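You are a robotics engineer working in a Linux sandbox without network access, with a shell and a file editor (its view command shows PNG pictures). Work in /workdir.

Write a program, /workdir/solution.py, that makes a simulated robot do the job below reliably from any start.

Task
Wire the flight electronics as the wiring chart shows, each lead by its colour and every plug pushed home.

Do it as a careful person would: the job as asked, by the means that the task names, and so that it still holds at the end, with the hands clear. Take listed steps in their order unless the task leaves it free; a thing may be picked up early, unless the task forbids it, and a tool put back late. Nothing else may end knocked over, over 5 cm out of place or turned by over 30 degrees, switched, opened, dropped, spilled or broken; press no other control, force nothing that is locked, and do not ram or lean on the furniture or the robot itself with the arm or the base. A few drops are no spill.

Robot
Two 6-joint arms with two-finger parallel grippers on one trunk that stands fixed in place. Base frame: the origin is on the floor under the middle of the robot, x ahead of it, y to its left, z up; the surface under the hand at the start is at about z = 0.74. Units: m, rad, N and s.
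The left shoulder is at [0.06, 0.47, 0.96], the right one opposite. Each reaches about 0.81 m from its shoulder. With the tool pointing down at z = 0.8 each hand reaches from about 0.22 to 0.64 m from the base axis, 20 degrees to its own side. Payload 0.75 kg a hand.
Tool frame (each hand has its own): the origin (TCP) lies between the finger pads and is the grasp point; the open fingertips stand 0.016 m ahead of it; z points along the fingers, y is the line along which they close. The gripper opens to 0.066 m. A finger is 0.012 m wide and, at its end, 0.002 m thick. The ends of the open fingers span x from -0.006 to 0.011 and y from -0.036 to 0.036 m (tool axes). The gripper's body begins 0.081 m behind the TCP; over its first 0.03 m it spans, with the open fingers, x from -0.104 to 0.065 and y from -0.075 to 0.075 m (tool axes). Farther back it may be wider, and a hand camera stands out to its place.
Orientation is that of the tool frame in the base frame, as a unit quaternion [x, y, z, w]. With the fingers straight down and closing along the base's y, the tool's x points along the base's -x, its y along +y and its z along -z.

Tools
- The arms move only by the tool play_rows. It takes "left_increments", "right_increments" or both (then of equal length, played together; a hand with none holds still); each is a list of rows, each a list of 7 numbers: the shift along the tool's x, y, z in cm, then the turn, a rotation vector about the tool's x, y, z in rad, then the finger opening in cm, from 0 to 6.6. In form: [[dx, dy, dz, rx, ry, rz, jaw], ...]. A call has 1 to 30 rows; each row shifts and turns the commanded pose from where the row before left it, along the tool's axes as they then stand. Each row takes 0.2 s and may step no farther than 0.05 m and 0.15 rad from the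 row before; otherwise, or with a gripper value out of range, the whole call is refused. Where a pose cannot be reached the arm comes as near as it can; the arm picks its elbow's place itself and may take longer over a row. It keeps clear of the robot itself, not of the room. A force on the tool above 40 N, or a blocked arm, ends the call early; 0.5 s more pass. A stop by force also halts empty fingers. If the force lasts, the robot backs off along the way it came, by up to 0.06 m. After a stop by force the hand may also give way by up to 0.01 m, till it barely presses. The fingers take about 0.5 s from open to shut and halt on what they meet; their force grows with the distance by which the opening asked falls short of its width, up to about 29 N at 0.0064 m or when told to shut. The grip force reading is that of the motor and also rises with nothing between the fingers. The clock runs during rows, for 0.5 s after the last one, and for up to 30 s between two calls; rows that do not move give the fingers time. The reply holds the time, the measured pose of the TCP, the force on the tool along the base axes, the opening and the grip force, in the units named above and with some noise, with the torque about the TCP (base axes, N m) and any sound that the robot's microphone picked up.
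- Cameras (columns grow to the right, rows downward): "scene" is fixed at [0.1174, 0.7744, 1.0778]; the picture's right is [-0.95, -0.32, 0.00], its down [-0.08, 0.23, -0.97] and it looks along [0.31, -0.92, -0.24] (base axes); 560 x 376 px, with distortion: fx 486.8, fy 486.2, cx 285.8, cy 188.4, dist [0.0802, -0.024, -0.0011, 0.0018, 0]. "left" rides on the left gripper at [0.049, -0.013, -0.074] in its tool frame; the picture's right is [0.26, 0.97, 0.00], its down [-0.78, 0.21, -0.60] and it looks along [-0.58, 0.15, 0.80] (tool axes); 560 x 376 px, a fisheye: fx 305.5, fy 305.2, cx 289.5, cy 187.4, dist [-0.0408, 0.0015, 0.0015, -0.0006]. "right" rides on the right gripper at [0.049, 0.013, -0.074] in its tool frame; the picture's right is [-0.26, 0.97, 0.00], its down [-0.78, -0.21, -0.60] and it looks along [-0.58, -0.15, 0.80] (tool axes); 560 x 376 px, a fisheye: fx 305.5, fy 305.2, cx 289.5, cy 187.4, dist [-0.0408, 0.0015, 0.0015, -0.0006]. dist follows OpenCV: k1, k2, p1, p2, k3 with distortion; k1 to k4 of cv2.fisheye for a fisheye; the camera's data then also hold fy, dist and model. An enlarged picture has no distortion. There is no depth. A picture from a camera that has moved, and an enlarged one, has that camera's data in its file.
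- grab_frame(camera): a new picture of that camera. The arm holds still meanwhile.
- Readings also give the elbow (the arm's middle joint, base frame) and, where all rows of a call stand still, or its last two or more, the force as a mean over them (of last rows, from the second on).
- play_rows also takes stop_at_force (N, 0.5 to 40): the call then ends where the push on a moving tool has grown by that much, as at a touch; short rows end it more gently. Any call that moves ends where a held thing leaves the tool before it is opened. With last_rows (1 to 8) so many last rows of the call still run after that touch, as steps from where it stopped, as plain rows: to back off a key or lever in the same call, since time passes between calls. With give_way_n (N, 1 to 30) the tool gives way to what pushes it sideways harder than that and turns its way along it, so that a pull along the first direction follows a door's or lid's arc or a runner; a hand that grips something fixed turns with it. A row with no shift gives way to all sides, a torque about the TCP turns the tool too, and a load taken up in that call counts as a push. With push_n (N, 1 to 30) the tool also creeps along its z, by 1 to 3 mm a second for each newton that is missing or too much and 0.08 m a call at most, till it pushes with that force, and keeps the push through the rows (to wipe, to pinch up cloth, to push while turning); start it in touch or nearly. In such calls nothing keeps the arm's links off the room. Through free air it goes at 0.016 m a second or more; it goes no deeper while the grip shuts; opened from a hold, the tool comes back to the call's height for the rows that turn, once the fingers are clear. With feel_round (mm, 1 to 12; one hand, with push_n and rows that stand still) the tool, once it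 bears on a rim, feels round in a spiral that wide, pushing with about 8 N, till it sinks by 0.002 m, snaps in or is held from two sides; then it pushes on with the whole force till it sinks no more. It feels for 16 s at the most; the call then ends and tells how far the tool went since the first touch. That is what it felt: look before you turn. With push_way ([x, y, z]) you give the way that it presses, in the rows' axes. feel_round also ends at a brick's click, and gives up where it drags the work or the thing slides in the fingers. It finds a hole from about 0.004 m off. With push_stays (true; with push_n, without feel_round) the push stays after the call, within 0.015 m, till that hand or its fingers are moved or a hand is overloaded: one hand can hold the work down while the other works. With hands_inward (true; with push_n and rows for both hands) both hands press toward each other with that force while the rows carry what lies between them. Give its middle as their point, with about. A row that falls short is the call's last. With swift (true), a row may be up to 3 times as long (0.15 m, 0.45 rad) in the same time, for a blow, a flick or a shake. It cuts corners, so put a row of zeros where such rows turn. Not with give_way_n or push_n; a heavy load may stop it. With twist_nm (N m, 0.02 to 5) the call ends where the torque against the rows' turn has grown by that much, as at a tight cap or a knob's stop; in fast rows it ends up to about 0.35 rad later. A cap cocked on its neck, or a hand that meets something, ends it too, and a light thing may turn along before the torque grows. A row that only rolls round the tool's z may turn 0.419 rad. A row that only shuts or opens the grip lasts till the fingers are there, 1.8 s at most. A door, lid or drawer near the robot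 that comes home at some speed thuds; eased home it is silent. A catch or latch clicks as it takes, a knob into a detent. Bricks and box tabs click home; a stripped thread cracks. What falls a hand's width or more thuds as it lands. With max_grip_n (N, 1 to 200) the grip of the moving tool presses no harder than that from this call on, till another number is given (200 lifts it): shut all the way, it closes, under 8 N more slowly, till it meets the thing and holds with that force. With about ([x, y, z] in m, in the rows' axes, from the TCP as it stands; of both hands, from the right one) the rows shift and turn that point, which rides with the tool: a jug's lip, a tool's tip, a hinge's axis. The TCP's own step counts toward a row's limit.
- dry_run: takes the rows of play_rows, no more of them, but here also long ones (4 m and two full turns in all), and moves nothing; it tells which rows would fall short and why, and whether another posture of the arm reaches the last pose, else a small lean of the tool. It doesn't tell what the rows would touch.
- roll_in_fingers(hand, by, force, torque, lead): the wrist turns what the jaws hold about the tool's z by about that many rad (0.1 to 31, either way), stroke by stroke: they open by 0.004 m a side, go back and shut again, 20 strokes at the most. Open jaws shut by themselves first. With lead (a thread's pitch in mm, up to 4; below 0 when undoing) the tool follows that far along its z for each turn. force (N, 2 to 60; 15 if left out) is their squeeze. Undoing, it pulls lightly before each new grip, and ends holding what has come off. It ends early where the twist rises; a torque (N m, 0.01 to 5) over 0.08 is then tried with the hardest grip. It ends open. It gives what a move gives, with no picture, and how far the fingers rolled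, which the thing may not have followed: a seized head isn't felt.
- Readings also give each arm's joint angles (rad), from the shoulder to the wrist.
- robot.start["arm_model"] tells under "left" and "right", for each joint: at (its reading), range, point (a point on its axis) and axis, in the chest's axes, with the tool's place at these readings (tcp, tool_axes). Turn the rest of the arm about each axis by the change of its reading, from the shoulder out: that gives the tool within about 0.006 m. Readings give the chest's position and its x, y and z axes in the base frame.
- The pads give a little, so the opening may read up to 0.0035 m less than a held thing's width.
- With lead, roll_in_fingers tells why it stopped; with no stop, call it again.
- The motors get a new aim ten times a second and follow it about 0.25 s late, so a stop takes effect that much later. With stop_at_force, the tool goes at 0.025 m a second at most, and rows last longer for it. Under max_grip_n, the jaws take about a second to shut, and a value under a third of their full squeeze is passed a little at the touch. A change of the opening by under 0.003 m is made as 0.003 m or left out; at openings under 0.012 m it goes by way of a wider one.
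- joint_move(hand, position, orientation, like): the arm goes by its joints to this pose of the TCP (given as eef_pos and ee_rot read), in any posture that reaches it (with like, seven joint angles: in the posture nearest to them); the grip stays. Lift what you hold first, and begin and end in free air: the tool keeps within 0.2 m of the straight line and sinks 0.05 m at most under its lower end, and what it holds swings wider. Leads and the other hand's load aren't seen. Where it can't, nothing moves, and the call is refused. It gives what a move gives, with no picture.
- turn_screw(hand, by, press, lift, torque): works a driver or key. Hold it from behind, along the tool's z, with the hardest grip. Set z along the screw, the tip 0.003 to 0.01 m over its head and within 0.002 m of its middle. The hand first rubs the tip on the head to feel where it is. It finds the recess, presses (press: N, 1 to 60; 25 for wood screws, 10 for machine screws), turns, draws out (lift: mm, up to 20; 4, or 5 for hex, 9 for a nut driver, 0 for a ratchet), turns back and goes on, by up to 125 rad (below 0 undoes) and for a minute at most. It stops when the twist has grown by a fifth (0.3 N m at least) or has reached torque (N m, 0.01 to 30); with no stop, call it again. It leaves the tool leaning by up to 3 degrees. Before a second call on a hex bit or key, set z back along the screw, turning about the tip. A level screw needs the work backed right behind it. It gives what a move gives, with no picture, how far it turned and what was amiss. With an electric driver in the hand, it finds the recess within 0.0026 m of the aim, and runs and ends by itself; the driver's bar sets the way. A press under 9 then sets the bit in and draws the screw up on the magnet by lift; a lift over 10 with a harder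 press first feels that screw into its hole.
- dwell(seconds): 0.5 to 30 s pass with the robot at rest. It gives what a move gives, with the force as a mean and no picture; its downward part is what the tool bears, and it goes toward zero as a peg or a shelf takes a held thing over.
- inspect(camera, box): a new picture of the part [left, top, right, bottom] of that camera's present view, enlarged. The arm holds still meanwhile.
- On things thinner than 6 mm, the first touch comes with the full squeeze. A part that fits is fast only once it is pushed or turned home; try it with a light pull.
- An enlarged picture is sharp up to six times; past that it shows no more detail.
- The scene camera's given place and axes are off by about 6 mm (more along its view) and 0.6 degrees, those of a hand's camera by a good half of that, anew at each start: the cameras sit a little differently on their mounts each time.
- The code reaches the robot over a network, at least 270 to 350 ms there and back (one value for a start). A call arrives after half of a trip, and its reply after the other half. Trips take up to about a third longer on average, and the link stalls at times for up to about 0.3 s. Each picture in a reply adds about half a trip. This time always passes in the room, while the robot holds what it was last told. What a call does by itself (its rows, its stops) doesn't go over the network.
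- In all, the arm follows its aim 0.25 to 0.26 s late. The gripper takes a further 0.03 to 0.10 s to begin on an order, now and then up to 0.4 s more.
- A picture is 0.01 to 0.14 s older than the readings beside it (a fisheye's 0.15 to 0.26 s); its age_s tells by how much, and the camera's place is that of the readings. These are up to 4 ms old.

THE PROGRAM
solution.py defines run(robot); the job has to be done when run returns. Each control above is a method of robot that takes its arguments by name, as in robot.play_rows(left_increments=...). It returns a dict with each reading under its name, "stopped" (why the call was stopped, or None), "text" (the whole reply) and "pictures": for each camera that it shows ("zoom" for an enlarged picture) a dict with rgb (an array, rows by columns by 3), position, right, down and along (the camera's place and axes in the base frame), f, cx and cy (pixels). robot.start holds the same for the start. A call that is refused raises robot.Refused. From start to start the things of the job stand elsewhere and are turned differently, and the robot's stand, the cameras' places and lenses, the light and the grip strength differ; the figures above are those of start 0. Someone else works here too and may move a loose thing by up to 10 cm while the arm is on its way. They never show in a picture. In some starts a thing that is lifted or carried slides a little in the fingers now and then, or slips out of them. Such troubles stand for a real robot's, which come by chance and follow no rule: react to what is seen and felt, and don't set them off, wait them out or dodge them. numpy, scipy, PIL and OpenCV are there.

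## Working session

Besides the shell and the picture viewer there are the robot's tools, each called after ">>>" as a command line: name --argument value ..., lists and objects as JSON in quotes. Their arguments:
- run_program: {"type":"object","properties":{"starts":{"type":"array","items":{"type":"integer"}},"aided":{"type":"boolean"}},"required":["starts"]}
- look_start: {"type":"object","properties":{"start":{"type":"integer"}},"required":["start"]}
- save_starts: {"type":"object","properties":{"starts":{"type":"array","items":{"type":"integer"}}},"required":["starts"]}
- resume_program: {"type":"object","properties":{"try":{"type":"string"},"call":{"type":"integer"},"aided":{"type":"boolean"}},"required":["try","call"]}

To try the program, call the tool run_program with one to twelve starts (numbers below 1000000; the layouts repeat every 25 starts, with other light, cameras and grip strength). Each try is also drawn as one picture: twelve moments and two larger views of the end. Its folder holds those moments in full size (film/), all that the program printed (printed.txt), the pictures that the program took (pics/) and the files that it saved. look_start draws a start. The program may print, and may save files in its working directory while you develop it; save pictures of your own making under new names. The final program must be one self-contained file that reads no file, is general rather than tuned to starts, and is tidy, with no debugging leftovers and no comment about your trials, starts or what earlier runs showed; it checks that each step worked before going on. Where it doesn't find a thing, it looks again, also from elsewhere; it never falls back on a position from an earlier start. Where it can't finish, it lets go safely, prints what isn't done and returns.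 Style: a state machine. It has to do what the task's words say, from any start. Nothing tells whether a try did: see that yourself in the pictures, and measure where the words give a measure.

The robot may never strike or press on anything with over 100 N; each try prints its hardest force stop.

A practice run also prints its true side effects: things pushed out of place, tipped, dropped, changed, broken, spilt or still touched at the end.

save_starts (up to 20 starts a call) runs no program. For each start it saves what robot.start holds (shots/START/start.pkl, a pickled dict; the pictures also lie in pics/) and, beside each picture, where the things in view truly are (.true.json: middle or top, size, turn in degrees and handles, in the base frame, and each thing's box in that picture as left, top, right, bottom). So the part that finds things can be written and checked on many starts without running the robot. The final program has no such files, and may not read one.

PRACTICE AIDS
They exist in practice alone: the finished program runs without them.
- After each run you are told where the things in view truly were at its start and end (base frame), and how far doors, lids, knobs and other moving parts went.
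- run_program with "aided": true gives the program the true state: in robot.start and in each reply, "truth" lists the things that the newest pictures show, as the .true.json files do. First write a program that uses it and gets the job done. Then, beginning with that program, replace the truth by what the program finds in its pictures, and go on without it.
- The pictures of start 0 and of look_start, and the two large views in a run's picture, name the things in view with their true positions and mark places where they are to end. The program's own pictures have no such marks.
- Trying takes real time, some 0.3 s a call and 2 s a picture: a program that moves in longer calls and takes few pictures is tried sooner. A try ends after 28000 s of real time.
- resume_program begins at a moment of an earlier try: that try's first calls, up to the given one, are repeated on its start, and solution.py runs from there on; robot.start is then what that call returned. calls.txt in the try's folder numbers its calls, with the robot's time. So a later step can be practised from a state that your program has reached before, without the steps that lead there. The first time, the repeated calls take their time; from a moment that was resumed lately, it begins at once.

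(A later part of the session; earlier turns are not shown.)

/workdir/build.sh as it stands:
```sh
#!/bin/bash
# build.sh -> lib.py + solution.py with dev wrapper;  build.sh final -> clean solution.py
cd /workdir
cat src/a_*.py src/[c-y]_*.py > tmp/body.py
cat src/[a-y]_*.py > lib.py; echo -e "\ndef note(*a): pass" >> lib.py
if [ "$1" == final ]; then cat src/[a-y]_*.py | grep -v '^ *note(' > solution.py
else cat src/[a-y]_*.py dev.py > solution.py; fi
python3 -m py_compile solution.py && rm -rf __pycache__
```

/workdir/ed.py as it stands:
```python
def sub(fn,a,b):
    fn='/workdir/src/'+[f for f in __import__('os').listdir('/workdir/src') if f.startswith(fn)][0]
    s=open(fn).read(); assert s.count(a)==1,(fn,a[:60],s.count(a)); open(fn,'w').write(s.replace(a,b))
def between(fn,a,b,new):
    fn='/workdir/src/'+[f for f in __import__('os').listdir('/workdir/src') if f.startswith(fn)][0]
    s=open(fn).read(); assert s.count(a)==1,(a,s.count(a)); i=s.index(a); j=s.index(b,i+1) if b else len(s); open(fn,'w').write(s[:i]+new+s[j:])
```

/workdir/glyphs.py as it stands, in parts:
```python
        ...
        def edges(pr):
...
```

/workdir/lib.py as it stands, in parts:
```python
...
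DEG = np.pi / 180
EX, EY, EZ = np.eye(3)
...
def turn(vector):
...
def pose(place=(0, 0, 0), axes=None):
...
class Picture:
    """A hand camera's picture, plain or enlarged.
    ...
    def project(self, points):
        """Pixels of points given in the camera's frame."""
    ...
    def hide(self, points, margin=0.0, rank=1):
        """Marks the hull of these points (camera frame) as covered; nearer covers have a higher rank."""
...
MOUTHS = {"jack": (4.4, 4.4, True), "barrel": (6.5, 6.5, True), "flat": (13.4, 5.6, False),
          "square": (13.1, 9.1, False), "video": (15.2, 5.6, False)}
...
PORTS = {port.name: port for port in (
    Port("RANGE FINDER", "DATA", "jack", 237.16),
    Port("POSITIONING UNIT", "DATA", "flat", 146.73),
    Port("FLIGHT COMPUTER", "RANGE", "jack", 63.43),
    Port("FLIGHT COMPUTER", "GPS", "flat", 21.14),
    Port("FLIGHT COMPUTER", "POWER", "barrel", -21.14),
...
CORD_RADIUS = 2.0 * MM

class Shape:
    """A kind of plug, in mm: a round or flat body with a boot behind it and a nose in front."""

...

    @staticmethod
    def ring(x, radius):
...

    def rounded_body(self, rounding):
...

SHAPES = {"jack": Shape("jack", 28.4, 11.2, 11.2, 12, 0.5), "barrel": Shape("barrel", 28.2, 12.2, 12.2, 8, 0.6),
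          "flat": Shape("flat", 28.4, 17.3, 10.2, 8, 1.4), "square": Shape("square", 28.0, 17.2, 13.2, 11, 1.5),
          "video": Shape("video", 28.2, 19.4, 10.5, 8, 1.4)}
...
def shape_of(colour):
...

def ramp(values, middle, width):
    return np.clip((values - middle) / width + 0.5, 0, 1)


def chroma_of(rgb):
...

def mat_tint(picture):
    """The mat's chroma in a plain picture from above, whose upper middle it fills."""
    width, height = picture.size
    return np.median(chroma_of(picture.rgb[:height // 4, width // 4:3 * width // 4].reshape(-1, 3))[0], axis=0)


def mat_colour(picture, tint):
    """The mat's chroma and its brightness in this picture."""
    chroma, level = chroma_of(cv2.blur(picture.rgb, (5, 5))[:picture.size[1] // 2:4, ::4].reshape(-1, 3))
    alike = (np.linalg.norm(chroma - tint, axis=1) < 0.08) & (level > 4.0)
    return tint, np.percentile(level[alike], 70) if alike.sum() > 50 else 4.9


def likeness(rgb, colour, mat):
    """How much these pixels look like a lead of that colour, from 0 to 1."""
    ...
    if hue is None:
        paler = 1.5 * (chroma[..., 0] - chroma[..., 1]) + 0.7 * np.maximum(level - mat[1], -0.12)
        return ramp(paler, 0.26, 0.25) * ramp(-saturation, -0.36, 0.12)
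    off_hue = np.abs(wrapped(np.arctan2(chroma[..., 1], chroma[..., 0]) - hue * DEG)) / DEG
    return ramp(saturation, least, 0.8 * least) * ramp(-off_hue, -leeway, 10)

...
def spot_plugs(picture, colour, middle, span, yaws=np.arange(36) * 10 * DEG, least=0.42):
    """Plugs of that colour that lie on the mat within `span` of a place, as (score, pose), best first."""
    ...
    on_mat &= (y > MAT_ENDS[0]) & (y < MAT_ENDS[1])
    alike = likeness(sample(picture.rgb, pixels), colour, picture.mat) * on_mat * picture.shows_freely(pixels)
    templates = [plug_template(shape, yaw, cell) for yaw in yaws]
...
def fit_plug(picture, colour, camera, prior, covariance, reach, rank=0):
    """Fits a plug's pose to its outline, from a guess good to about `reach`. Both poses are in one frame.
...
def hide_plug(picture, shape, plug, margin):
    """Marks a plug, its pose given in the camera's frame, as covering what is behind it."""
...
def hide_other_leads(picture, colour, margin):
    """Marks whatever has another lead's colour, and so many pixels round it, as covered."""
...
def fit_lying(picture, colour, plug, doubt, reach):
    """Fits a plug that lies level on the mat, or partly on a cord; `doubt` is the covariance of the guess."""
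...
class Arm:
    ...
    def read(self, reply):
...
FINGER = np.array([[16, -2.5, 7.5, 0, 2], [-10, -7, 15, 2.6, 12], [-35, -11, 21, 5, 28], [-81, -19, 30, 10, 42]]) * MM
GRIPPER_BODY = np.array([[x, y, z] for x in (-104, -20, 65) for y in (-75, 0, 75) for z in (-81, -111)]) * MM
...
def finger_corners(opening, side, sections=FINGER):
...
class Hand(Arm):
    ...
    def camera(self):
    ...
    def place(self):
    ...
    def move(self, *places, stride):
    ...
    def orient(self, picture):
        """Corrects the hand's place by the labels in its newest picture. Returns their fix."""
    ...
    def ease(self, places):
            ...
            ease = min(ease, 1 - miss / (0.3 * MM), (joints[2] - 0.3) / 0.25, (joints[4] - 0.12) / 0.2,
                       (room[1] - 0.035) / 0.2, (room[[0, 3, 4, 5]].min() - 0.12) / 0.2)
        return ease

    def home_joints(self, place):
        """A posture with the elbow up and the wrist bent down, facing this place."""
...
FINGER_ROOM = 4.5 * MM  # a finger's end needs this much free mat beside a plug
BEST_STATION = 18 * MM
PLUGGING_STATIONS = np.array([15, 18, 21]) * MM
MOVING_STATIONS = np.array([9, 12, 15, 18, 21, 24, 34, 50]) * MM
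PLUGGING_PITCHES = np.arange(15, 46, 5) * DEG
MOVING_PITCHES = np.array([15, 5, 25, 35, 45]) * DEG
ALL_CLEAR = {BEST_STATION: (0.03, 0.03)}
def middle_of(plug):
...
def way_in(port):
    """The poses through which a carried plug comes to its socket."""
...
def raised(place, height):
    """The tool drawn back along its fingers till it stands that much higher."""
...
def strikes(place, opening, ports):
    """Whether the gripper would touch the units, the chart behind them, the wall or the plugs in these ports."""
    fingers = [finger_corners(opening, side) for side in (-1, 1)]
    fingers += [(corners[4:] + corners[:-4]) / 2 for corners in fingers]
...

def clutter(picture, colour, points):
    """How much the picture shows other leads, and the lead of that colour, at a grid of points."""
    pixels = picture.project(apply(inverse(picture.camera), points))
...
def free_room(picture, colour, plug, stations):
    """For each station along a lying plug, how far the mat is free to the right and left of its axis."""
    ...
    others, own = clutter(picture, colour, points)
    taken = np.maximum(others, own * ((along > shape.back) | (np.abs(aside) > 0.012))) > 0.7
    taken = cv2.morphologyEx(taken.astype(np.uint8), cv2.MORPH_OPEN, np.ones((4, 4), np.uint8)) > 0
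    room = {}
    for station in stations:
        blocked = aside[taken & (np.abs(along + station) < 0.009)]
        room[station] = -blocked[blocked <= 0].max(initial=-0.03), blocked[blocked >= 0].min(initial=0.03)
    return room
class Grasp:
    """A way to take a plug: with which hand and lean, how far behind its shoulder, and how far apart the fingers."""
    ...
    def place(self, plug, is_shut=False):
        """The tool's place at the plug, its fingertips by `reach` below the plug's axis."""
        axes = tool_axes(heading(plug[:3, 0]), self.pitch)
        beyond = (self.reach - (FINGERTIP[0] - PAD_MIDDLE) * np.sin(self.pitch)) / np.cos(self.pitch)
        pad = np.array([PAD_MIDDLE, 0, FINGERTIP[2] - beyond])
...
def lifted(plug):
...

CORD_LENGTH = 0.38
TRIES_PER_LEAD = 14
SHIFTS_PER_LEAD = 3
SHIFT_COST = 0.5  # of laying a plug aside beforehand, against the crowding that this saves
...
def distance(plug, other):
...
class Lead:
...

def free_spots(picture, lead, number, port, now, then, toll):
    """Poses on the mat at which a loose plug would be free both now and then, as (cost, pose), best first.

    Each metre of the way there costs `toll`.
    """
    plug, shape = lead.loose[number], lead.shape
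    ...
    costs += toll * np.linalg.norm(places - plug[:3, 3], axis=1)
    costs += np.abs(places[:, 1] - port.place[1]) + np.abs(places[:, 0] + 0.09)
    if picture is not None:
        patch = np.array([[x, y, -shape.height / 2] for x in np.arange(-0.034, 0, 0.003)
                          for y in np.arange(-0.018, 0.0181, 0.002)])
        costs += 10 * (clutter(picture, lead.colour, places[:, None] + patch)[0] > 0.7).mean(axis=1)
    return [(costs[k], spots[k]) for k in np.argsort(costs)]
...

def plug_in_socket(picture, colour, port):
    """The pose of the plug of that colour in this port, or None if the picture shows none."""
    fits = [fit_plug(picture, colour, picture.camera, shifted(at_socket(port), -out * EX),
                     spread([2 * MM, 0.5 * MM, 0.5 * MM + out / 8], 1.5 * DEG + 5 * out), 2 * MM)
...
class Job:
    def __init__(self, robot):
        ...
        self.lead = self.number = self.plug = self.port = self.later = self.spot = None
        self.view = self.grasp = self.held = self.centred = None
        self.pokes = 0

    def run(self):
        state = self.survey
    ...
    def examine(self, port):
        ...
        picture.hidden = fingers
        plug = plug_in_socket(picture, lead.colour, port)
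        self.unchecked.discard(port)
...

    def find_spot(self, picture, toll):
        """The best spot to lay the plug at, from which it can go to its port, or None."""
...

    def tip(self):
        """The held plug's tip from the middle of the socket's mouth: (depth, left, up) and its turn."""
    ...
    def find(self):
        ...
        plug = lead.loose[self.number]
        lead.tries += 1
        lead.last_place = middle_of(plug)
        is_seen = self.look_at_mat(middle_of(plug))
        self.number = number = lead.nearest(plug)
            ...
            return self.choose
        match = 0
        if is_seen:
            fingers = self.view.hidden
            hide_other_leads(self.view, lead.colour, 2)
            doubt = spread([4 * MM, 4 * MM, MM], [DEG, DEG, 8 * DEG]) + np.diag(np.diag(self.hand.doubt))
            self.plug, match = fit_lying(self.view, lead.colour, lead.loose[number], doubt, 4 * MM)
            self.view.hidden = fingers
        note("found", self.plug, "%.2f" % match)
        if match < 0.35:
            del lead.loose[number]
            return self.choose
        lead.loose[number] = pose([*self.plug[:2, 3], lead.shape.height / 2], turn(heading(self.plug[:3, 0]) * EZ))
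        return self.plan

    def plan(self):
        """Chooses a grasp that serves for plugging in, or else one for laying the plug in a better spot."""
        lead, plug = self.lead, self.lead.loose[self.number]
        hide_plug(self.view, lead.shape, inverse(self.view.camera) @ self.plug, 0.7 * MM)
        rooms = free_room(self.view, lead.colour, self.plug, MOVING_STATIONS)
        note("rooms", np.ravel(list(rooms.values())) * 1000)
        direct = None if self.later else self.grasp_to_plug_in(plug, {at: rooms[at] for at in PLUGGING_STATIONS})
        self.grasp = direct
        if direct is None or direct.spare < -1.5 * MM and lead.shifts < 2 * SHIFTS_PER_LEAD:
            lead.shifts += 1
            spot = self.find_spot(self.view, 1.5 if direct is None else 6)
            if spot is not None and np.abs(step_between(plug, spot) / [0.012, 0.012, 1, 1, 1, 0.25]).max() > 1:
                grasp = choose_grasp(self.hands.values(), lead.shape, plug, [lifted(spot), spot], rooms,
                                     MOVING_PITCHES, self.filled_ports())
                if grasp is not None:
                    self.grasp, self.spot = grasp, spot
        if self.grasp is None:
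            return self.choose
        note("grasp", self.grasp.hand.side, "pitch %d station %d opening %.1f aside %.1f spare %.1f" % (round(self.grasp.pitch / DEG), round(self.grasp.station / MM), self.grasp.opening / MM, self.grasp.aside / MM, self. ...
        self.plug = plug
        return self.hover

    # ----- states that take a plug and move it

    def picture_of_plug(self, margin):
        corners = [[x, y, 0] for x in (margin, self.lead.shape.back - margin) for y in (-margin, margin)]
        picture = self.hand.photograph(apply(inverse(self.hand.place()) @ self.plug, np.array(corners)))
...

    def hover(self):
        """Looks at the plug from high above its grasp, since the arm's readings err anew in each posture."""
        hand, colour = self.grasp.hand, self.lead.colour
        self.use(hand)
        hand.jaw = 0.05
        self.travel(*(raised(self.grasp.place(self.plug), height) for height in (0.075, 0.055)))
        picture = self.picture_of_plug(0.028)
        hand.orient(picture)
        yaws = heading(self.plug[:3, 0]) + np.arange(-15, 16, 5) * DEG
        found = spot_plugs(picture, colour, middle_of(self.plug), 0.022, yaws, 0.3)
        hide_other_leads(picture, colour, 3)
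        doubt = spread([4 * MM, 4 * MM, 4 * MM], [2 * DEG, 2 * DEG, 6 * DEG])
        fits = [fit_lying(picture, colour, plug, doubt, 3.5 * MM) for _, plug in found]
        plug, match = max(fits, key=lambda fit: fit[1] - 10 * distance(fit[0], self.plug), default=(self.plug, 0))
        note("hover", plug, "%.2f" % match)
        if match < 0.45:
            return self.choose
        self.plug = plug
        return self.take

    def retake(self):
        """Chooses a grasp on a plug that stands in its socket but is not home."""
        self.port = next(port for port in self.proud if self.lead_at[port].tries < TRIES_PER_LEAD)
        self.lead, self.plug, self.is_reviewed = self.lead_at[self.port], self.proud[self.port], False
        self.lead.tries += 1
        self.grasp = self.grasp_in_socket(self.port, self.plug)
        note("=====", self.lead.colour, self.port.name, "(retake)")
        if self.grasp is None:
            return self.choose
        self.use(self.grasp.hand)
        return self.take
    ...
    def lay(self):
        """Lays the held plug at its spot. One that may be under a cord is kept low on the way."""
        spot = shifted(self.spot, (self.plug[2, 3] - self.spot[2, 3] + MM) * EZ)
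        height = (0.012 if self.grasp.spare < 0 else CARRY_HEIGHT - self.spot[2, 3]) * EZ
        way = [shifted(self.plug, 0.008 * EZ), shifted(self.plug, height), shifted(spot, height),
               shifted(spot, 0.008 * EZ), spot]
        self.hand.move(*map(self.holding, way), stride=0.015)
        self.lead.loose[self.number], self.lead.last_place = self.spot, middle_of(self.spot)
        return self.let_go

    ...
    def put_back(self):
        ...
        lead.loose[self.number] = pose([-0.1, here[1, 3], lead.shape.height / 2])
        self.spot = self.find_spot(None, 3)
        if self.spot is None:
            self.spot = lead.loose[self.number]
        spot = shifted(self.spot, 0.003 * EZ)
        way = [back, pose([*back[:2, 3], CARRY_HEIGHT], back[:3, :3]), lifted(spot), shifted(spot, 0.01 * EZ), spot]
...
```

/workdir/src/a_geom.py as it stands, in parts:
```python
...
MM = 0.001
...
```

View /workdir/tmp/a.png

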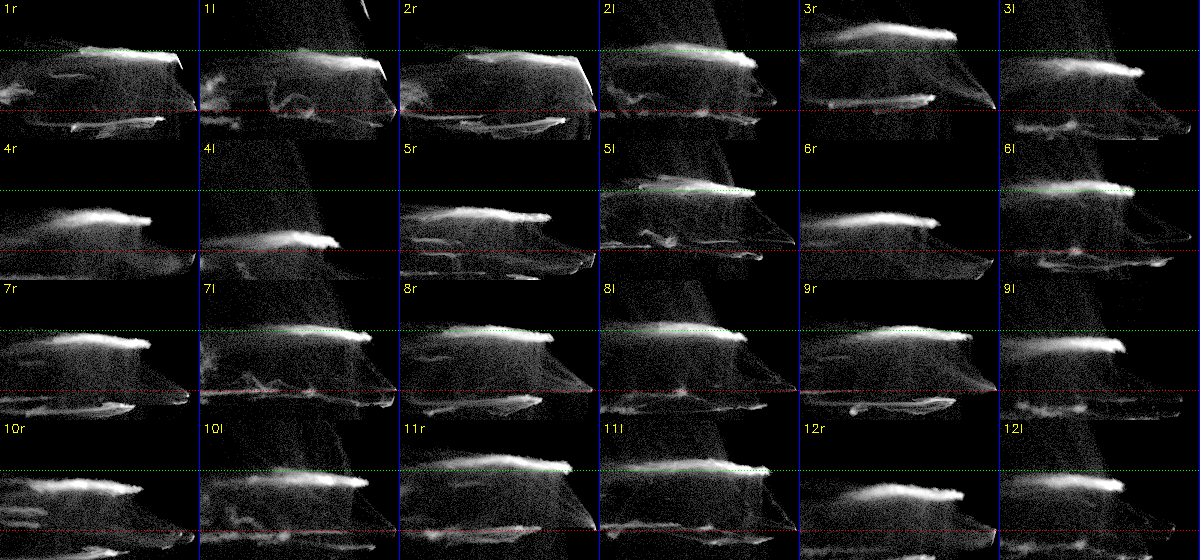

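```bash
cd /workdir && cat > t_reach.py <<'E'
import sys,numpy as np,mkjob
job,G,L=mkjob.replay(sys.argv[1],19); globals().update({k:v for k,v in G.items() if not k.startswith('__') and k!='run'})
print(job.hand.bench[:3,3])
sh=SHAPES['jack']
for side,port,ys in(('left','RANGE FINDER DATA',np.arange(-0.12,0.06,0.01)),('right','FLIGHT COMPUTER LINK',np.arange(0.14,-0.04,-0.01))):
    for x in(-0.04,-0.065,-0.1,-0.14,-0.18):
        row=[]
        for yaw in(-60,-30,0,30,60):
            ok=[y for y in ys if choose_grasp([job.hands[side]],sh,pose([x,y,0.0056],turn(yaw*DEG*EZ)),way_in(PORTS[port]),ALL_CLEAR,PLUGGING_PITCHES,[])]
            row.append(round(ok[0]*1000) if ok else None)
        print(side,x,row)
E
time python3 t_reach.py 020_start1
```

```text
[ 0.6 -0.   0.7]
left -0.04 [-40, -40, 0, None, None]
left -0.065 [-50, -50, -10, None, None]
left -0.1 [-70, -70, -30, 50, None]
left -0.14 [-80, -80, -50, 20, None]
left -0.18 [-100, -90, -60, 0, 50]
right -0.04 [None, None, 30, 70, 70]
right -0.065 [None, None, 40, 80, 80]
right -0.1 [None, -20, 60, 90, 90]
right -0.14 [-30, 10, 70, 100, 110]
right -0.18 [-10, 30, 90, 110, 120]
real	5m3.167s
user	5m2.996s
sys	0m0.372s
```

```bash
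cd /workdir && python3 - <<'E'
import pickle
for k in (1,2,3,5):
    s,L=pickle.load(open('runs/020_start%d/log.pkl'%k,'rb'))
    print(k,[(i+1,n[:4],o.get('heard')) for i,(n,_,o,_) in enumerate(L) if 'heard' in o['text'] and 'snap' not in o['text']])
    if k==1:
        i=[i for i,l in enumerate(L) if l[0]=='inspect'][5]; print(L[i][2].keys(),L[i][2]['text'][:300])
E
python3 showlog.py 020_start1 3 420 343 345 348 350 358 478 >/dev/null; grep -E "gap|held" runs/020_start1/trace.txt | awk '$1>=225 && $1<=236 || $1>=510 && $1<=556' | cut -c1-170
```

```text
1 []
dict_keys(['stopped', 'text', '2.88 times; it has an f, cx and cy of its own', 'pictures']) 2.88 times; it has an f, cx and cy of its own
2 [(134, 'play', 'pop')]
3 []
5 []
235 gap FLIGHT COMPUTER LINK [0.5 9.9] [-0.5 -0.3 0.3 0.2 -0.0 0.4]
511 gap FLIGHT COMPUTER RANGE [0.3 9.8] [-0.3 -0.1 -0.1 0.4 0.4 -0.0]
513 gap POSITIONING UNIT DATA [-0.3 9.7] [0.3 0.7 -0.1 0.4 -0.3 0.8]
515 gap RANGE FINDER DATA [-0.0 0.0] [0.0 0.0 0.0 0.0 0.0 0.0]
517 gap RANGE FINDER DATA [-0.0 0.0] [0.0 0.0 0.0 0.0 0.0 0.0]
520 gap FLIGHT COMPUTER LINK [3.3 9.8] [-3.3 0.6 0.2 0.0 -1.1 -4.4]
522 gap FLIGHT COMPUTER LINK [3.3 9.6] [-3.3 0.6 0.1 0.0 -1.0 -4.4]
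524 gap POWER MODULE 5 V [-0.5 9.9] [0.5 -0.3 -0.6 0.2 0.8 2.4]
526 gap POWER MODULE 12 V [-0.8 9.6] [0.8 -0.2 -0.6 1.2 0.7 0.9]
528 gap VIDEO RADIO POWER [-0.3 9.8] [0.3 -0.0 -0.1 1.0 -0.1 0.0]
530 gap VIDEO RADIO LINK [0.4 9.8] [-0.4 -0.1 0.4 0.7 -0.1 -0.3]
532 gap VIDEO RADIO VIDEO [-0.2 9.7] [0.2 -0.2 0.1 0.3 -1.5 0.2]
534 gap SURVEY CAMERA VIDEO [-0.4 9.6] [0.4 -0.1 -0.1 -0.7 -1.9 -1.2]
536 gap FLIGHT COMPUTER LINK [3.1 9.6] [-3.1 0.6 0.2 -0.1 -2.0 -4.5]
538 gap FLIGHT COMPUTER LINK [3.1 9.5] [-3.1 0.2 0.1 1.1 -1.5 -2.4]
541 held [-12.8 0.3 15.0 -2.1 -161.5 0.6] 0.80 tip [7.9 -0.2 0.4 -0.3 -1.6 -2.8]
555 gap FLIGHT COMPUTER LINK [0.7 9.7] [-0.7 0.4 0.3 -1.0 -0.8 -2.3]
```

View /workdir/tmp/a.png

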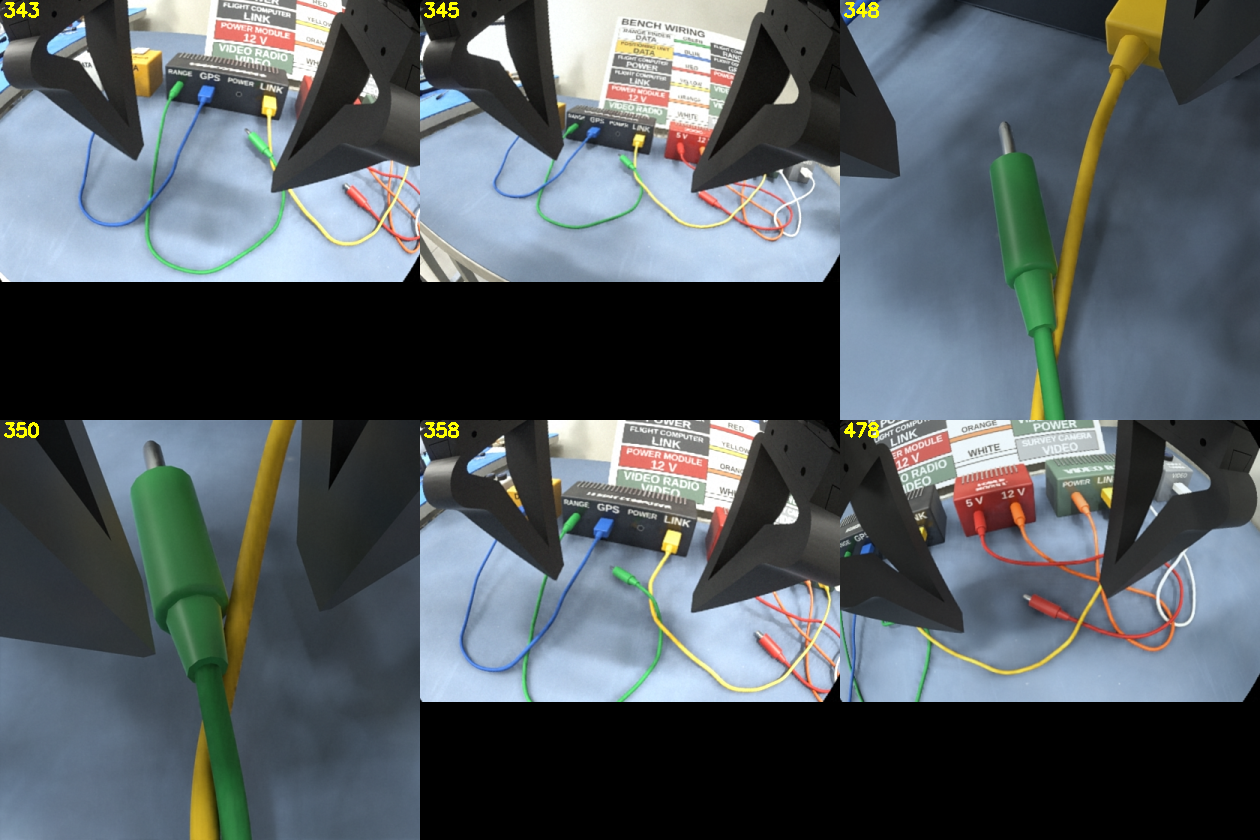

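```bash
cd /workdir && mkdir -p src_020 && cp src/*.py src_020/ && grep -n "MOUTHS\|^import\|^from" src/*.py | head -20 && grep -n "shape_of\|fit_plug\|fit_lying\|spot_plugs\|free_room" src/*.py | cut -c1-170
```

```text
src/a_geom.py:1:import itertools
src/a_geom.py:3:import cv2
src/a_geom.py:4:import numpy as np
src/a_geom.py:5:from scipy.spatial.transform import Rotation
src/c_bench.py:12:MOUTHS = {"jack": (4.4, 4.4, True), "barrel": (6.5, 6.5, True), "flat": (13.4, 5.6, False),
src/c_bench.py:47:        width, height, is_round = MOUTHS[kind]
src/d_plug.py:14:        mouth_width, mouth_height, self.is_round = MOUTHS[kind]
src/d_plug.py:49:def shape_of(colour):
src/d_plug.py:105:def spot_plugs(picture, colour, middle, span, yaws=np.arange(36) * 10 * DEG, least=0.42):
src/d_plug.py:107:    shape, cell = shape_of(colour), 1.2 * MM
src/d_plug.py:189:def fit_plug(picture, colour, camera, prior, covariance, reach, rank=0):
src/d_plug.py:194:    shape, view, plug = shape_of(colour), inverse(camera), prior
src/d_plug.py:229:def fit_lying(picture, colour, plug, doubt, reach):
src/d_plug.py:232:    fitted, match = fit_plug(picture, colour, picture.camera, level, doubt, reach)
src/d_plug.py:234:        tilted = fit_plug(picture, colour, picture.camera, level, doubt + spread(2 * MM, 6 * DEG), reach)
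src/g_plan.py:65:def free_room(picture, colour, plug, stations):
src/g_plan.py:67:    shape, cell = shape_of(colour), 0.5 * MM
src/h_order.py:36:        self.colour, self.shape = colour, shape_of(colour)
src/h_order.py:49:        found = spot_plugs(picture, self.colour, [-0.14, picture.camera[1, 3]], 0.2) if wanted else []
src/j_job.py:33:    fits = [fit_plug(picture, colour, picture.camera, shifted(at_socket(port), -out * EX),
src/j_job.py:186:            return fit_plug(picture, self.lead.colour, hand.true_mount, guess, doubt, reach, 1)
src/j_job.py:324:            self.plug, match = fit_lying(self.view, lead.colour, lead.loose[number], doubt, 4 * MM)
src/j_job.py:337:        rooms = free_room(self.view, lead.colour, self.plug, MOVING_STATIONS)
src/j_job.py:372:        found = spot_plugs(picture, colour, middle_of(self.plug), 0.022, yaws, 0.3)
src/j_job.py:375:        fits = [fit_lying(picture, colour, plug, doubt, 3.5 * MM) for _, plug in found]
src/j_job.py:408:                plug, match = fit_lying(picture, colour, self.plug, spread(2.5 * MM, 2.5 * DEG), 3 * MM)
```

```bash
cd /workdir && cat > tmp/e1.py <<'E'
from ed import *
between('d','class Shape:','    @staticmethod','''# Each kind of plug, in mm: the length, width and height of its body, its nose, and the rounding of its edges.
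PLUGS = {"jack": (28.4, 11.2, 11.2, 12, 0.5), "barrel": (28.2, 12.2, 12.2, 8, 0.6), "flat": (28.4, 17.3, 10.2, 8, 1.4),
         "square": (28.0, 17.2, 13.2, 11, 1.5), "video": (28.2, 19.4, 10.5, 8, 1.4)}

# Each lead: its kind of plug, and its hue, the leeway in that, and its least saturation against the mat.
LEADS = {"green": ("jack", -135, 32, 0.35), "blue": ("flat", 130, 35, 0.22),
         "red": ("barrel", -9, 19, 0.45), "orange": ("barrel", -45, 18, 0.45),
         "yellow": ("square", -80, 18, 0.45), "white": ("video", None, None, None)}


class Shape:
    """A lead's plug as it lies: a round or flat body with a boot behind it and a nose in front."""

    def __init__(self, colour, is_on_edge=False):
        self.colour, self.kind, self.is_on_edge = colour, LEADS[colour][0], is_on_edge
        self.length, self.width, self.height, self.nose, rounding = np.array(PLUGS[self.kind]) * MM
        mouth_width, mouth_height, self.is_round = MOUTHS[self.kind]
        if is_on_edge:
            self.width, self.height, mouth_width, mouth_height = self.height, self.width, mouth_height, mouth_width
        self.back = -(self.length + 12 * MM)
        self.tip = np.array([[x, y * mouth_width * MM / 2, z * mouth_height * MM / 2]
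                             for x in (0, self.nose) for y in (-1, 1) for z in (-1, 1)])
        self.body = self.rounded_body(rounding)
        self.boot = np.vstack([self.ring(-self.length, 4.05 * MM), self.ring(self.back, 2.6 * MM)])
        self.cord = np.vstack([self.ring(self.back, 1.15 * CORD_RADIUS),
                               self.ring(self.back - 8 * MM, 1.5 * CORD_RADIUS)])

''')
between('d','SHAPES = {"jack"','def ramp(','''SHAPES = {shape.kind: shape for shape in map(Shape, LEADS)}


''')
between('d','def mat_tint','def mat_colour','''def mat_tint(picture):
    """The mat's chroma where it is not overexposed, in a plain picture from above whose upper middle it fills."""
    width, height = picture.size
    rough = np.median(chroma_of(picture.rgb[:height // 4, width // 4:3 * width // 4].reshape(-1, 3))[0], axis=0)
    rgb = cv2.blur(picture.rgb, (5, 5))[::3, ::3].reshape(-1, 3)
    chroma, level = chroma_of(rgb)
    alike = (np.abs(chroma - rough - [0, 0.04]) < [0.06, 0.1]).all(axis=1) & (level > 4.6) & (rgb.max(axis=1) < 242)
    return np.median(chroma[alike], axis=0) if alike.sum() > 200 else rough


''')
sub('d','''        paler = 1.5 * (chroma[..., 0] - chroma[..., 1]) + 0.7 * np.maximum(level - mat[1], -0.12)
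        return ramp(paler, 0.26, 0.25) * ramp(-saturation, -0.36, 0.12)
''','''        paler = np.where(rgb[..., 2] < 248, 1.5 * (chroma[..., 0] - chroma[..., 1]), 3.3 * chroma[..., 0])
        return ramp(paler + 0.7 * np.maximum(level - mat[1], -0.12), 0.26, 0.25) * ramp(-saturation, -0.36, 0.12)
''')
sub('d','''def spot_plugs(picture, colour, middle, span, yaws=np.arange(36) * 10 * DEG, least=0.42):
    """Plugs of that colour that lie on the mat within `span` of a place, as (score, pose), best first."""
    shape, cell = shape_of(colour), 1.2 * MM
''','''def spot_plugs(picture, shape, middle, span, yaws=np.arange(36) * 10 * DEG, least=0.42):
    """Such plugs that lie on the mat within `span` of a place, as (score, pose), best first."""
    cell = 1.2 * MM
''')
sub('d','likeness(sample(picture.rgb, pixels), colour, picture.mat) * on_mat','likeness(sample(picture.rgb, pixels), shape.colour, picture.mat) * on_mat')
sub('d','def fit_plug(picture, colour,','def fit_plug(picture, shape,')
sub('d','shape, view, plug = shape_of(colour), inverse(camera), prior','colour, view, plug = shape.colour, inverse(camera), prior')
between('d','def fit_lying',None,'''def fit_lying(picture, shape, plug, doubt, reach):
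    """Fits a plug that lies level on the mat, or partly on a cord; `doubt` is the covariance of the guess."""
    level = pose(plug[:3, 3], turn(heading(plug[:3, 0]) * EZ))
    fitted, match = fit_plug(picture, shape, picture.camera, level, doubt, reach)
    if match < 0.85:
        tilted = fit_plug(picture, shape, picture.camera, level, doubt + spread(2 * MM, 6 * DEG), reach)
        if tilted[1] > match + 0.08 and tilted[0][2, 2] > np.cos(30 * DEG):
            return tilted
    return fitted, match


def fit_either_way(picture, shape, plug, doubt, reach):
    """Fits a plug on the mat that may be flat or on its edge. Returns its pose, the match and its shape as it lies."""
    fitted, match = fit_lying(picture, shape, plug, doubt, reach)
    if match < 0.8 and not shape.is_round:
        other = Shape(shape.colour, not shape.is_on_edge)
        turned = fit_lying(picture, other, shifted(plug, (other.height - shape.height) / 2 * EZ), doubt, reach)
        if turned[1] > max(match + 0.15, 0.6):
            return *turned, other
    return fitted, match, shape


''')
sub('g','''def free_room(picture, colour, plug, stations):
    """For each station along a lying plug, how far the mat is free to the right and left of its axis."""
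    shape, cell = shape_of(colour), 0.5 * MM
''','''def free_room(picture, shape, plug):
    """For each station along a lying plug, how far the mat is free to the right and left of its axis."""
    hide_plug(picture, shape, inverse(picture.camera) @ plug, 0.7 * MM)
    cell = 0.5 * MM
''')
sub('g','clutter(picture, colour, points)\n    taken','clutter(picture, shape.colour, points)\n    taken')
sub('g','(np.abs(aside) > 0.012))) > 0.7','(np.abs(aside) > 0.012))) > 0.55')
sub('g','for station in stations:','for station in MOVING_STATIONS:')
sub('g','room[station] = -blocked[blocked <= 0].max(initial=-0.03), blocked[blocked >= 0].min(initial=0.03)','room[station] = np.array([-blocked[blocked <= 0].max(initial=-0.03), blocked[blocked >= 0].min(initial=0.03)])')
sub('g','MOVING_PITCHES = np.array([15, 5, 25, 35, 45]) * DEG','MOVING_PITCHES = np.array([15, 5, 25, 35, -10, 45]) * DEG\nTIPPING_ROLL = 45 * DEG  # a plug that lies on its edge falls flat when it is let go at this lean')
sub('g','* np.sin(self.pitch)) / np.cos','* np.sin(abs(self.pitch))) / np.cos')
sub('g','''    """Whether the gripper would touch the units, the chart behind them, the wall or the plugs in these ports."""
''','''    """Whether the gripper would touch the mat, the units, the chart, the wall or the plugs in these ports."""
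    if any(z < (0.05 if x > -0.06 else 0.008) for x, _, z in apply(place, GRIPPER_BODY)):
        return True
''')
sub('h','self.colour, self.shape = colour, shape_of(colour)','self.colour, self.shape = colour, Shape(colour)')
sub('h','spot_plugs(picture, self.colour,','spot_plugs(picture, self.shape,')
sub('f','''(room[[0, 3, 4, 5]].min() - 0.12) / 0.2)
''','''(room[[0, 3, 4, 5]].min() - 0.12) / 0.2)
            if ease < -0.3:
                break
''')
sub('h','''def free_spots(picture, lead, number, port, now, then, toll):
    """Poses on the mat at which a loose plug would be free both now and then, as (cost, pose), best first.

    Each metre of the way there costs `toll`.
    """''','''def free_spots(picture, lead, number, port, shoulder, now, then, toll):
    """Poses on the mat at which a loose plug would be free both now and then, as (cost, pose), best first.

    They should be within easy reach from this shoulder. Each metre of the way there costs `toll`.
    """''')
sub('h','''np.abs(places[:, 0] + 0.09)
''','''np.abs(places[:, 0] + 0.09)
    costs += 20 * np.maximum(np.linalg.norm((places - shoulder)[:, :2], axis=1) - EASY_REACH, 0)
''')
sub('h','CORD_LENGTH = 0.38\n','CORD_LENGTH = 0.38\nEASY_REACH = 0.58  # so far from its shoulder a hand can take a plug that lies askew\n')
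sub('h','[0] > 0.7).mean','[0] > 0.55).mean')
# job
sub('j','''def plug_in_socket(picture, colour, port):
    """The pose of the plug of that colour in this port, or None if the picture shows none."""
    fits = [fit_plug(picture, colour,''','''def plug_in_socket(picture, shape, port):
    """The pose of such a plug in this port, or None if the picture shows none."""
    fits = [fit_plug(picture, shape,''')
sub('j','plug_in_socket(picture, lead.colour, port)','plug_in_socket(picture, lead.shape, port)')
sub('j','fit_plug(picture, self.lead.colour, hand.true_mount','fit_plug(picture, shape, hand.true_mount')
sub('j','self.view = self.grasp = self.held = self.centred = None','self.view = self.lie = self.rooms = self.grasp = self.held = self.centred = None')
between('j','    def find_spot','    def tip(','''    def spots(self, picture, toll, nearest=0.0):
        """Yields a few good spots for the plug, at least so far from the units, from which it can go to its port."""
        now = {lead: lead.stages()[0] for lead in self.leads}
        shoulder = min((apply(inverse(hand.bench), hand.pivots[0]) for hand in self.hands.values()),
                       key=lambda place: abs(place[1] - self.port.place[1]))
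        tried = []
        for cost, spot in free_spots(picture, self.lead, self.number, self.port, shoulder, now, self.later or now, toll):
            if len(tried) < 16 and spot[0, 3] < -nearest and all(distance(spot, other) > 0.025 for other in tried):
                tried.append(spot)
                if self.grasp_to_plug_in(spot, ALL_CLEAR) is not None:
                    note("spot", spot[:2, 3] * 1000, "%.2f" % cost)
                    yield spot

''')
between('j','''        match = 0
        if is_seen:''','    # ----- states that take a plug','''        match = 0
        if is_seen:
            fingers = self.view.hidden
            hide_other_leads(self.view, lead.colour, 2)
            doubt = spread([4 * MM, 4 * MM, MM], [DEG, DEG, 8 * DEG]) + np.diag(np.diag(self.hand.doubt))
            plug, match, self.lie = fit_either_way(self.view, lead.shape, lead.loose[number], doubt, 4 * MM)
            self.view.hidden = fingers
            self.rooms = free_room(self.view, self.lie, plug)
        note("found", plug, "edge" * bool(is_seen and self.lie.is_on_edge), "%.2f" % match)
        if match < 0.35:
            del lead.loose[number]
            return self.choose
        lead.loose[number] = pose([*plug[:2, 3], lead.shape.height / 2], turn(heading(plug[:3, 0]) * EZ))
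        return self.plan

    def plan(self):
        """Chooses a grasp that serves for plugging in, or else one for laying the plug better."""
        lead, lie = self.lead, self.lie
        self.plug = plug = shifted(lead.loose[self.number], (lie.height - lead.shape.height) / 2 * EZ)
        self.grasp = self.spot = None
        note("rooms", np.ravel(list(self.rooms.values())) * 1000)
        if not self.later and not lie.is_on_edge:
            self.grasp = self.grasp_to_plug_in(plug, {station: self.rooms[station] for station in PLUGGING_STATIONS})
        if self.grasp is None or self.grasp.spare < LEAST_SPARE and lead.shifts < 2 * SHIFTS_PER_LEAD:
            spots = self.spots(self.view, 1.5 if self.grasp is None else 6, 0.15 * lie.is_on_edge)
            if lie.is_on_edge:
                spots = (spot @ pose(0.012 * EZ, turn(side * TIPPING_ROLL * EX)) for spot in spots for side in (1, -1))
            for spot in spots:
                if np.abs(step_between(plug, spot) / [0.012, 0.012, 1, 0.25, 1, 0.25]).max() < 1:
                    break
                grasp = choose_grasp(self.hands.values(), lie, plug, [lifted(spot), spot], self.rooms,
                                     MOVING_PITCHES, self.filled_ports())
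                if grasp is not None:
                    self.grasp, self.spot = grasp, spot
                    break
        if self.grasp is None:
            lead.shifts += 1
            return self.choose
        note("grasp", self.grasp.hand.side, "pitch %d station %d opening %.1f aside %.1f spare %.1f" % (round(self.grasp.pitch / DEG), round(self.grasp.station / MM), self.grasp.opening / MM, self.grasp.aside / MM, self.grasp.spare / MM), "relay" if self.spot is not None else "")
        return self.hover

''')
between('j','    def hover(self)','    def retake','''    def hover(self):
        """Looks at the plug from high above its grasp, since the arm's readings err anew in each posture."""
        grasp, hand = self.grasp, self.grasp.hand
        self.use(hand)
        hand.jaw = 0.05
        self.travel(*(raised(grasp.place(self.plug), height) for height in (0.075, 0.055)))
        picture = self.picture_of_plug(0.028)
        hand.orient(picture)
        yaws = heading(self.plug[:3, 0]) + np.arange(-15, 16, 5) * DEG
        found = spot_plugs(picture, self.lie, middle_of(self.plug), 0.022, yaws, 0.3)
        fingers = picture.hidden
        hide_other_leads(picture, self.lead.colour, 3)
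        doubt = spread([4 * MM, 4 * MM, 4 * MM], [2 * DEG, 2 * DEG, 6 * DEG])
        fits = [fit_either_way(picture, self.lie, plug, doubt, 3.5 * MM) for _, plug in found]
        plug, match, lie = max(fits, key=lambda fit: fit[1] - 10 * distance(fit[0], self.plug), default=(None, 0, None))
        note("hover", plug, "edge" * bool(lie and lie.is_on_edge), "%.2f" % match)
        if match < 0.45:
            return self.choose
        picture.hidden = fingers
        rooms = free_room(picture, lie, plug)
        self.plug, self.lie, self.replans = plug, lie, self.replans + 1
        if lie is grasp.shape and self.replans > 1:
            rooms = {station: np.minimum(room, self.rooms[station]) for station, room in rooms.items()}
        self.rooms = rooms
        note("rooms", np.ravel(list(self.rooms.values())) * 1000)
        self.grasp = Grasp(hand, lie, grasp.pitch, grasp.station, rooms[grasp.station], True)
        is_worse = self.grasp.spare < min(LEAST_SPARE, grasp.spare - 2 * MM)
        return self.plan if (is_worse or lie is not grasp.shape) and self.replans < 4 else self.take

''')
sub('j','self.pokes = 0\n\n    def run','self.pokes = self.replans = 0\n\n    def run')
sub('j','''        lead.tries += 1
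        lead.last_place = middle_of(plug)
''','''        lead.tries, lead.last_place, self.replans = lead.tries + 1, middle_of(plug), 0
''')
sub('j','fit_lying(picture, colour, self.plug, spread(2.5','fit_lying(picture, grasp.shape, self.plug, spread(2.5')
sub('j','''        spot = shifted(self.spot, (self.plug[2, 3] - self.spot[2, 3] + MM) * EZ)
''','''        spot = shifted(self.spot, (self.plug[2, 3] - self.lie.height / 2 + MM) * EZ)
''')
sub('j','''        self.hand.move(*map(self.holding, way), stride=0.015)
        self.lead.loose[self.number], self.lead.last_place = self.spot, middle_of(self.spot)
''','''        self.lead.shifts += 1
        self.hand.move(*map(self.holding, way), stride=0.015)
        self.lead.loose[self.number], self.lead.last_place = self.spot, middle_of(self.spot)
''')
sub('j','''        self.spot = self.find_spot(None, 3)
        if self.spot is None:
            self.spot = lead.loose[self.number]
''','''        self.spot = next(self.spots(None, 3), lead.loose[self.number])
''')
sub('g','BEST_STATION = 18 * MM\n','LEAST_SPARE = -1.5 * MM  # with less room than that, a plug is first drawn clear\nBEST_STATION = 18 * MM\n')
E
python3 -c "import sys; sys.path.insert(0,'.'); exec(open('tmp/e1.py').read())" && ./build.sh && grep -n "shape_of\|SHAPES" src/*.py | cut -c1-150; grep -n "def step_between" -A6 src/a_geom.py
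```

```text
src/d_plug.py:52:SHAPES = {shape.kind: shape for shape in map(Shape, LEADS)}
src/g_plan.py:26:    nose = SHAPES[port.kind].nose
src/g_plan.py:51:        shape = SHAPES[port.kind]
src/j_job.py:114:            hide_plug(picture, SHAPES[port.kind], inverse(picture.camera) @ at_socket(port), 0.002)
src/j_job.py:141:        return choose_grasp(self.hands.values(), SHAPES[port.kind], plug, [at_socket(port)], ALL_CLEAR,
48:def step_between(first, second):
49-    return np.r_[second[:3, 3] - first[:3, 3], turn_of(second[:3, :3] @ first[:3, :3].T)]
50-
51-
52-def square(matrix):
53-    return Rotation.from_matrix(np.array(matrix, float)).as_matrix()
54-
```

```bash
cd /workdir && cat > tmp/e2.py <<'E'
from ed import *
sub('j','''        if lie is grasp.shape and self.replans > 1:
''','''        if lie is grasp.shape:
''')
sub('j','''            lead.shifts += 1
            return self.choose
''','''            return self.choose
''')
sub('j','''        self.lead.shifts += 1
''','''        self.lead.shifts += not self.later
''')
sub('j','''        lead.tries, lead.last_place, self.replans = lead.tries + 1, middle_of(plug), 0
''','''        lead.tries, lead.shifts = lead.tries + 1, lead.shifts + bool(self.later)
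        lead.last_place, self.replans = middle_of(plug), 0
''')
E
python3 -c "import sys; sys.path.insert(0,'.'); exec(open('tmp/e2.py').read())" && ./build.sh
cat > t_hover.py <<'E'
# t_hover.py RUN call... : apply lib's fit_either_way + free_room to the pictures of those calls (camera from the old replay)
import sys,pickle,glob,numpy as np,cv2,lib
from lib import *
run=sys.argv[1]; calls=list(map(int,sys.argv[2:]))
d=glob.glob('runs/%s*'%run)[0]; s,L=pickle.load(open(d+'/log.pkl','rb'))
G={'__name__':'sol'}; exec(compile(open(d+'/solution.py').read(),'solution.py','exec'),G)
class Stop(Exception): pass
class R:
    Refused=KeyError; start=s; i=0
    def __getattr__(r,name):
        def f(**k):
            if r.i>=max(calls): raise Stop()
            assert L[r.i][0]==name,(r.i,name); r.i+=1; return L[r.i-1][2]
        return f
r=R(); job=G['Job'](r); old=G['fit_lying']; done=set()
def spy(picture,colour,plug,doubt,reach):
    out=old(picture,colour,plug,doubt,reach)
    if r.i in calls:
        colour=getattr(colour,'colour',colour); hand=job.hand
        p=Picture(list(L[r.i-1][2]['pictures'].values())[-1]); p.camera=picture.camera
        tint=mat_tint(hand.lens); p.mat=mat_colour(p,tint)
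        for side in (-1, 1):
            for upper in (1, 2, 3): p.hide(apply(inverse(hand.true_mount), finger_corners(hand.width, side, FINGER[upper - 1:upper + 1])))
        fingers=p.hidden; hide_other_leads(p,colour,3)
        f,m,lie=fit_either_way(p,Shape(colour),plug,doubt,reach); p.hidden=fingers
        print(r.i,colour,'tint',hand.tint.round(2),tint.round(2),'old %.2f new %.2f'%(out[1],m),'edge' if lie.is_on_edge else 'flat',(f[:3,3]*1000).round(1),np.ravel(list(free_room(p,lie,f).values())).__mul__(1000).round().astype(int))
    return out
G['fit_lying']=spy
try: job.run()
except Stop: pass
E
python3 t_hover.py 020_start2 23 25 36 38 125 127 200 202 242 244 246 248 & python3 t_hover.py 020_start1 63 65 153 155 345 348 350; wait
```

```text
23 white tint [-0.1  0.1] [-0.1  0.1] old 0.88 new 0.85 flat [-119.7 -322.1    5.9] [30 30 30 30 30 30 30 30 30 30 30 30 30 30 30 30]
25 white tint [-0.1  0.1] [-0.1  0.1] old 0.54 new 0.97 flat [-118.8 -321.     8. ] [30 30 30 30 30 30 30 30 30 30 30 30 30 30 30 30]
36 white tint [-0.1  0.1] [-0.1  0.1] old 0.80 new 0.91 flat [ -82.1 -406.5    6.4] [30 30 30 30 30 30 30 30 30 30 30 30 30 30 14 30]
38 white tint [-0.1  0.1] [-0.1  0.1] old 0.88 new 0.97 flat [ -80.7 -406.     8.2] [30 30 30 30 30 30 30 30 30 30 30 30 30 30 14 30]
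125 orange tint [-0.1  0.1] [-0.1  0.1] old 0.76 new 0.96 flat [-128.  -370.7    6. ] [ 7 30  7 30  7 30  7 30  7 30  7 30 13 30 30 30]
127 orange tint [-0.1  0.1] [-0.1  0.1] old 0.84 new 0.96 flat [-127.7 -370.3    6.1] [ 7 30  7 30  7 30  7 30  7 30  7 30 14 30 30 30]
200 white tint [-0.1  0.1] [-0.1  0.1] old 0.76 new 0.90 flat [ -10.5 -325.7    5. ] [30 30 30 30 30 30 30 30 30 30 30 30 30 30 30 13]
202 white tint [-0.1  0.1] [-0.1  0.1] old 0.94 new 0.95 flat [ -11.1 -326.     5.4] [30 30 30 30 30 30 30 30 30 30 30 30 30 30 30 13]
242 white tint [-0.1  0.1] [-0.1  0.1] old 0.58 new 0.95 flat [-130.7 -276.4    0.3] [30 30 30 30 30 30 30 30 30 30 30 30 30 30 30 30]
244 white tint [-0.1  0.1] [-0.1  0.1] old 0.10 new 0.27 flat [-164.2 -292.1   -8.7] [30 30 30 30 30 30 30 30 30  4 30  4 30  3 30 30]
244 white tint [-0.1  0.1] [-0.1  0.1] old 0.00 new 0.11 flat [-131.2 -250.     6.6] [30 30 30 30 30 30 30 30 30 30 30 30 30 30 13 30]
246 white tint [-0.1  0.1] [-0.1  0.1] old 0.54 new 0.95 flat [-131.7 -276.8    1.8] [30 30 30 30 30 30 30 30 30 30 30 30 30 30 30 30]
248 white tint [-0.1  0.1] [-0.1  0.1] old 0.23 new 0.25 flat [-148.4 -275.3    9.2] [30 30 30 30 30 30 30 30 30 30 30 30 30 30 30 30]
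248 white tint [-0.1  0.1] [-0.1  0.1] old 0.09 new 0.00 flat [-127.9 -251.8    5.2] [30 30 30 30 30 30 30 30 28 30 20 30 20 30 13 30]
63 white tint [-0.1  0.1] [-0.1  0.1] old 0.99 new 0.99 flat [-142.8 -214.2    5.8] [30 30 30 30 30 30 30 30 30 30 30 30 30 30 30 30]
65 white tint [-0.1  0.1] [-0.1  0.1] old 0.97 new 0.96 flat [-143.3 -206.5    6.3] [30 30 30 30 30 30 30 30 30 30 30 30 30 30 30 30]
153 white tint [-0.1  0.1] [-0.1  0.1] old 1.00 new 1.00 flat [-144.3 -142.4    5.3] [15 30 15 30 15 30 15 30 15 30 15 30 30 30 30  5]
155 white tint [-0.1  0.1] [-0.1  0.1] old 0.96 new 0.96 flat [-149.5 -146.1    1.8] [11 30 11 30 11 30 11 30 11 30 30 30 30  4 30  4]
345 green tint [-0.1  0.1] [-0.1  0.1] old 1.00 new 1.00 flat [-41.  -42.    5.7] [14 30 12 30 12 30 12 30 12 30 12 30 30 30 30  4]
348 green tint [-0.1  0.1] [-0.1  0.1] old 0.97 new 0.95 flat [-64.3 -55.4   8.8] [ 9 30  7 30  6 30  6 30  4 30  4 30  3 30 30  3]
350 green tint [-0.1  0.1] [-0.1  0.1] old 0.99 new 0.99 flat [-65.2 -52.9  10.1] [ 8 30  7 30  6 30  5 30  4 30  4 30  4 30 30  3]
```

```bash
cd /workdir && cat > tmp/t1.py <<'E'
import sys; sys.path.insert(0,'.')
import numpy as np,cv2,mkjob,pickle
job,G,L=mkjob.replay('020_start2',244)
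pickle.dump((job.hand.camera(),job.hand.true_mount,job.hand.width,job.lead.loose,job.plug,list(L[243][2]['pictures'].values())[-1],job.hand.lens.rgb,L[1][2]['pictures']),open('tmp/edge.pkl','wb'))
print(job.plug[:3,3],job.hand.error)
E
python3 tmp/t1.py; cat > tmp/t2.py <<'E'
import sys; sys.path.insert(0,'.')
from lib import *; import pickle
cam,mount,width,loose,plug,pic,_,first=pickle.load(open('tmp/edge.pkl','rb'))
tint=mat_tint(Picture(first['right'])); p=Picture(pic); p.camera=cam; p.mat=mat_colour(p,tint)
im=np.ascontiguousarray(p.rgb[...,::-1].astype(np.uint8))
for edge in(0,1):
  sh=Shape('white',bool(edge))
  for span in(0.022,0.04):
    for sc,g in spot_plugs(p,sh,middle_of(plug),span,heading(plug[:3,0])+np.arange(-30,31,5)*DEG,0.3):
        f,m,lie=fit_either_way(p,sh,g,spread([4*MM]*3,[2*DEG,2*DEG,6*DEG]),3.5*MM)
        print(edge,span,round(sc,2),(g[:3,3]*1000).round(),round(heading(g[:3,0])/DEG),(f[:3,3]*1000).round(),round(heading(f[:3,0])/DEG),round(m,2),lie.is_on_edge)
        if span>0.03:
          px=p.project(apply(inverse(cam)@f,lie.body)); cv2.polylines(im,[cv2.convexHull(px.astype(np.int32))],True,(0,0,255) if edge else (0,255,0))
cv2.imwrite('tmp/a.png',im[::-1,::-1])
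E
python3 tmp/t2.py
```

```text
[-0.1 -0.3  0. ] [ 0.  0. -0.  0.  0. -0.]
0 0.022 0.73 [-150. -284.    5.] -123 [-164. -292.   -9.] -123 0.27 False
0 0.022 0.31 [-127. -251.    5.] -118 [-135. -253.   10.] -131 0.09 False
0 0.04 0.73 [-150. -284.    5.] -123 [-164. -292.   -9.] -123 0.27 False
0 0.04 0.32 [-129. -248.    5.] -123 [-131. -250.    7.] -121 0.1 False
1 0.022 0.94 [-147. -280.   10.] -123 [-147. -280.    8.] -121 0.42 True
1 0.022 0.35 [-122. -251.   10.] -113 [-121. -248.    7.] -114 0.16 True
1 0.04 0.94 [-147. -280.   10.] -123 [-147. -280.    8.] -121 0.42 True
1 0.04 0.37 [-121. -249.   10.] -113 [-120. -247.    9.] -114 0.15 True
```

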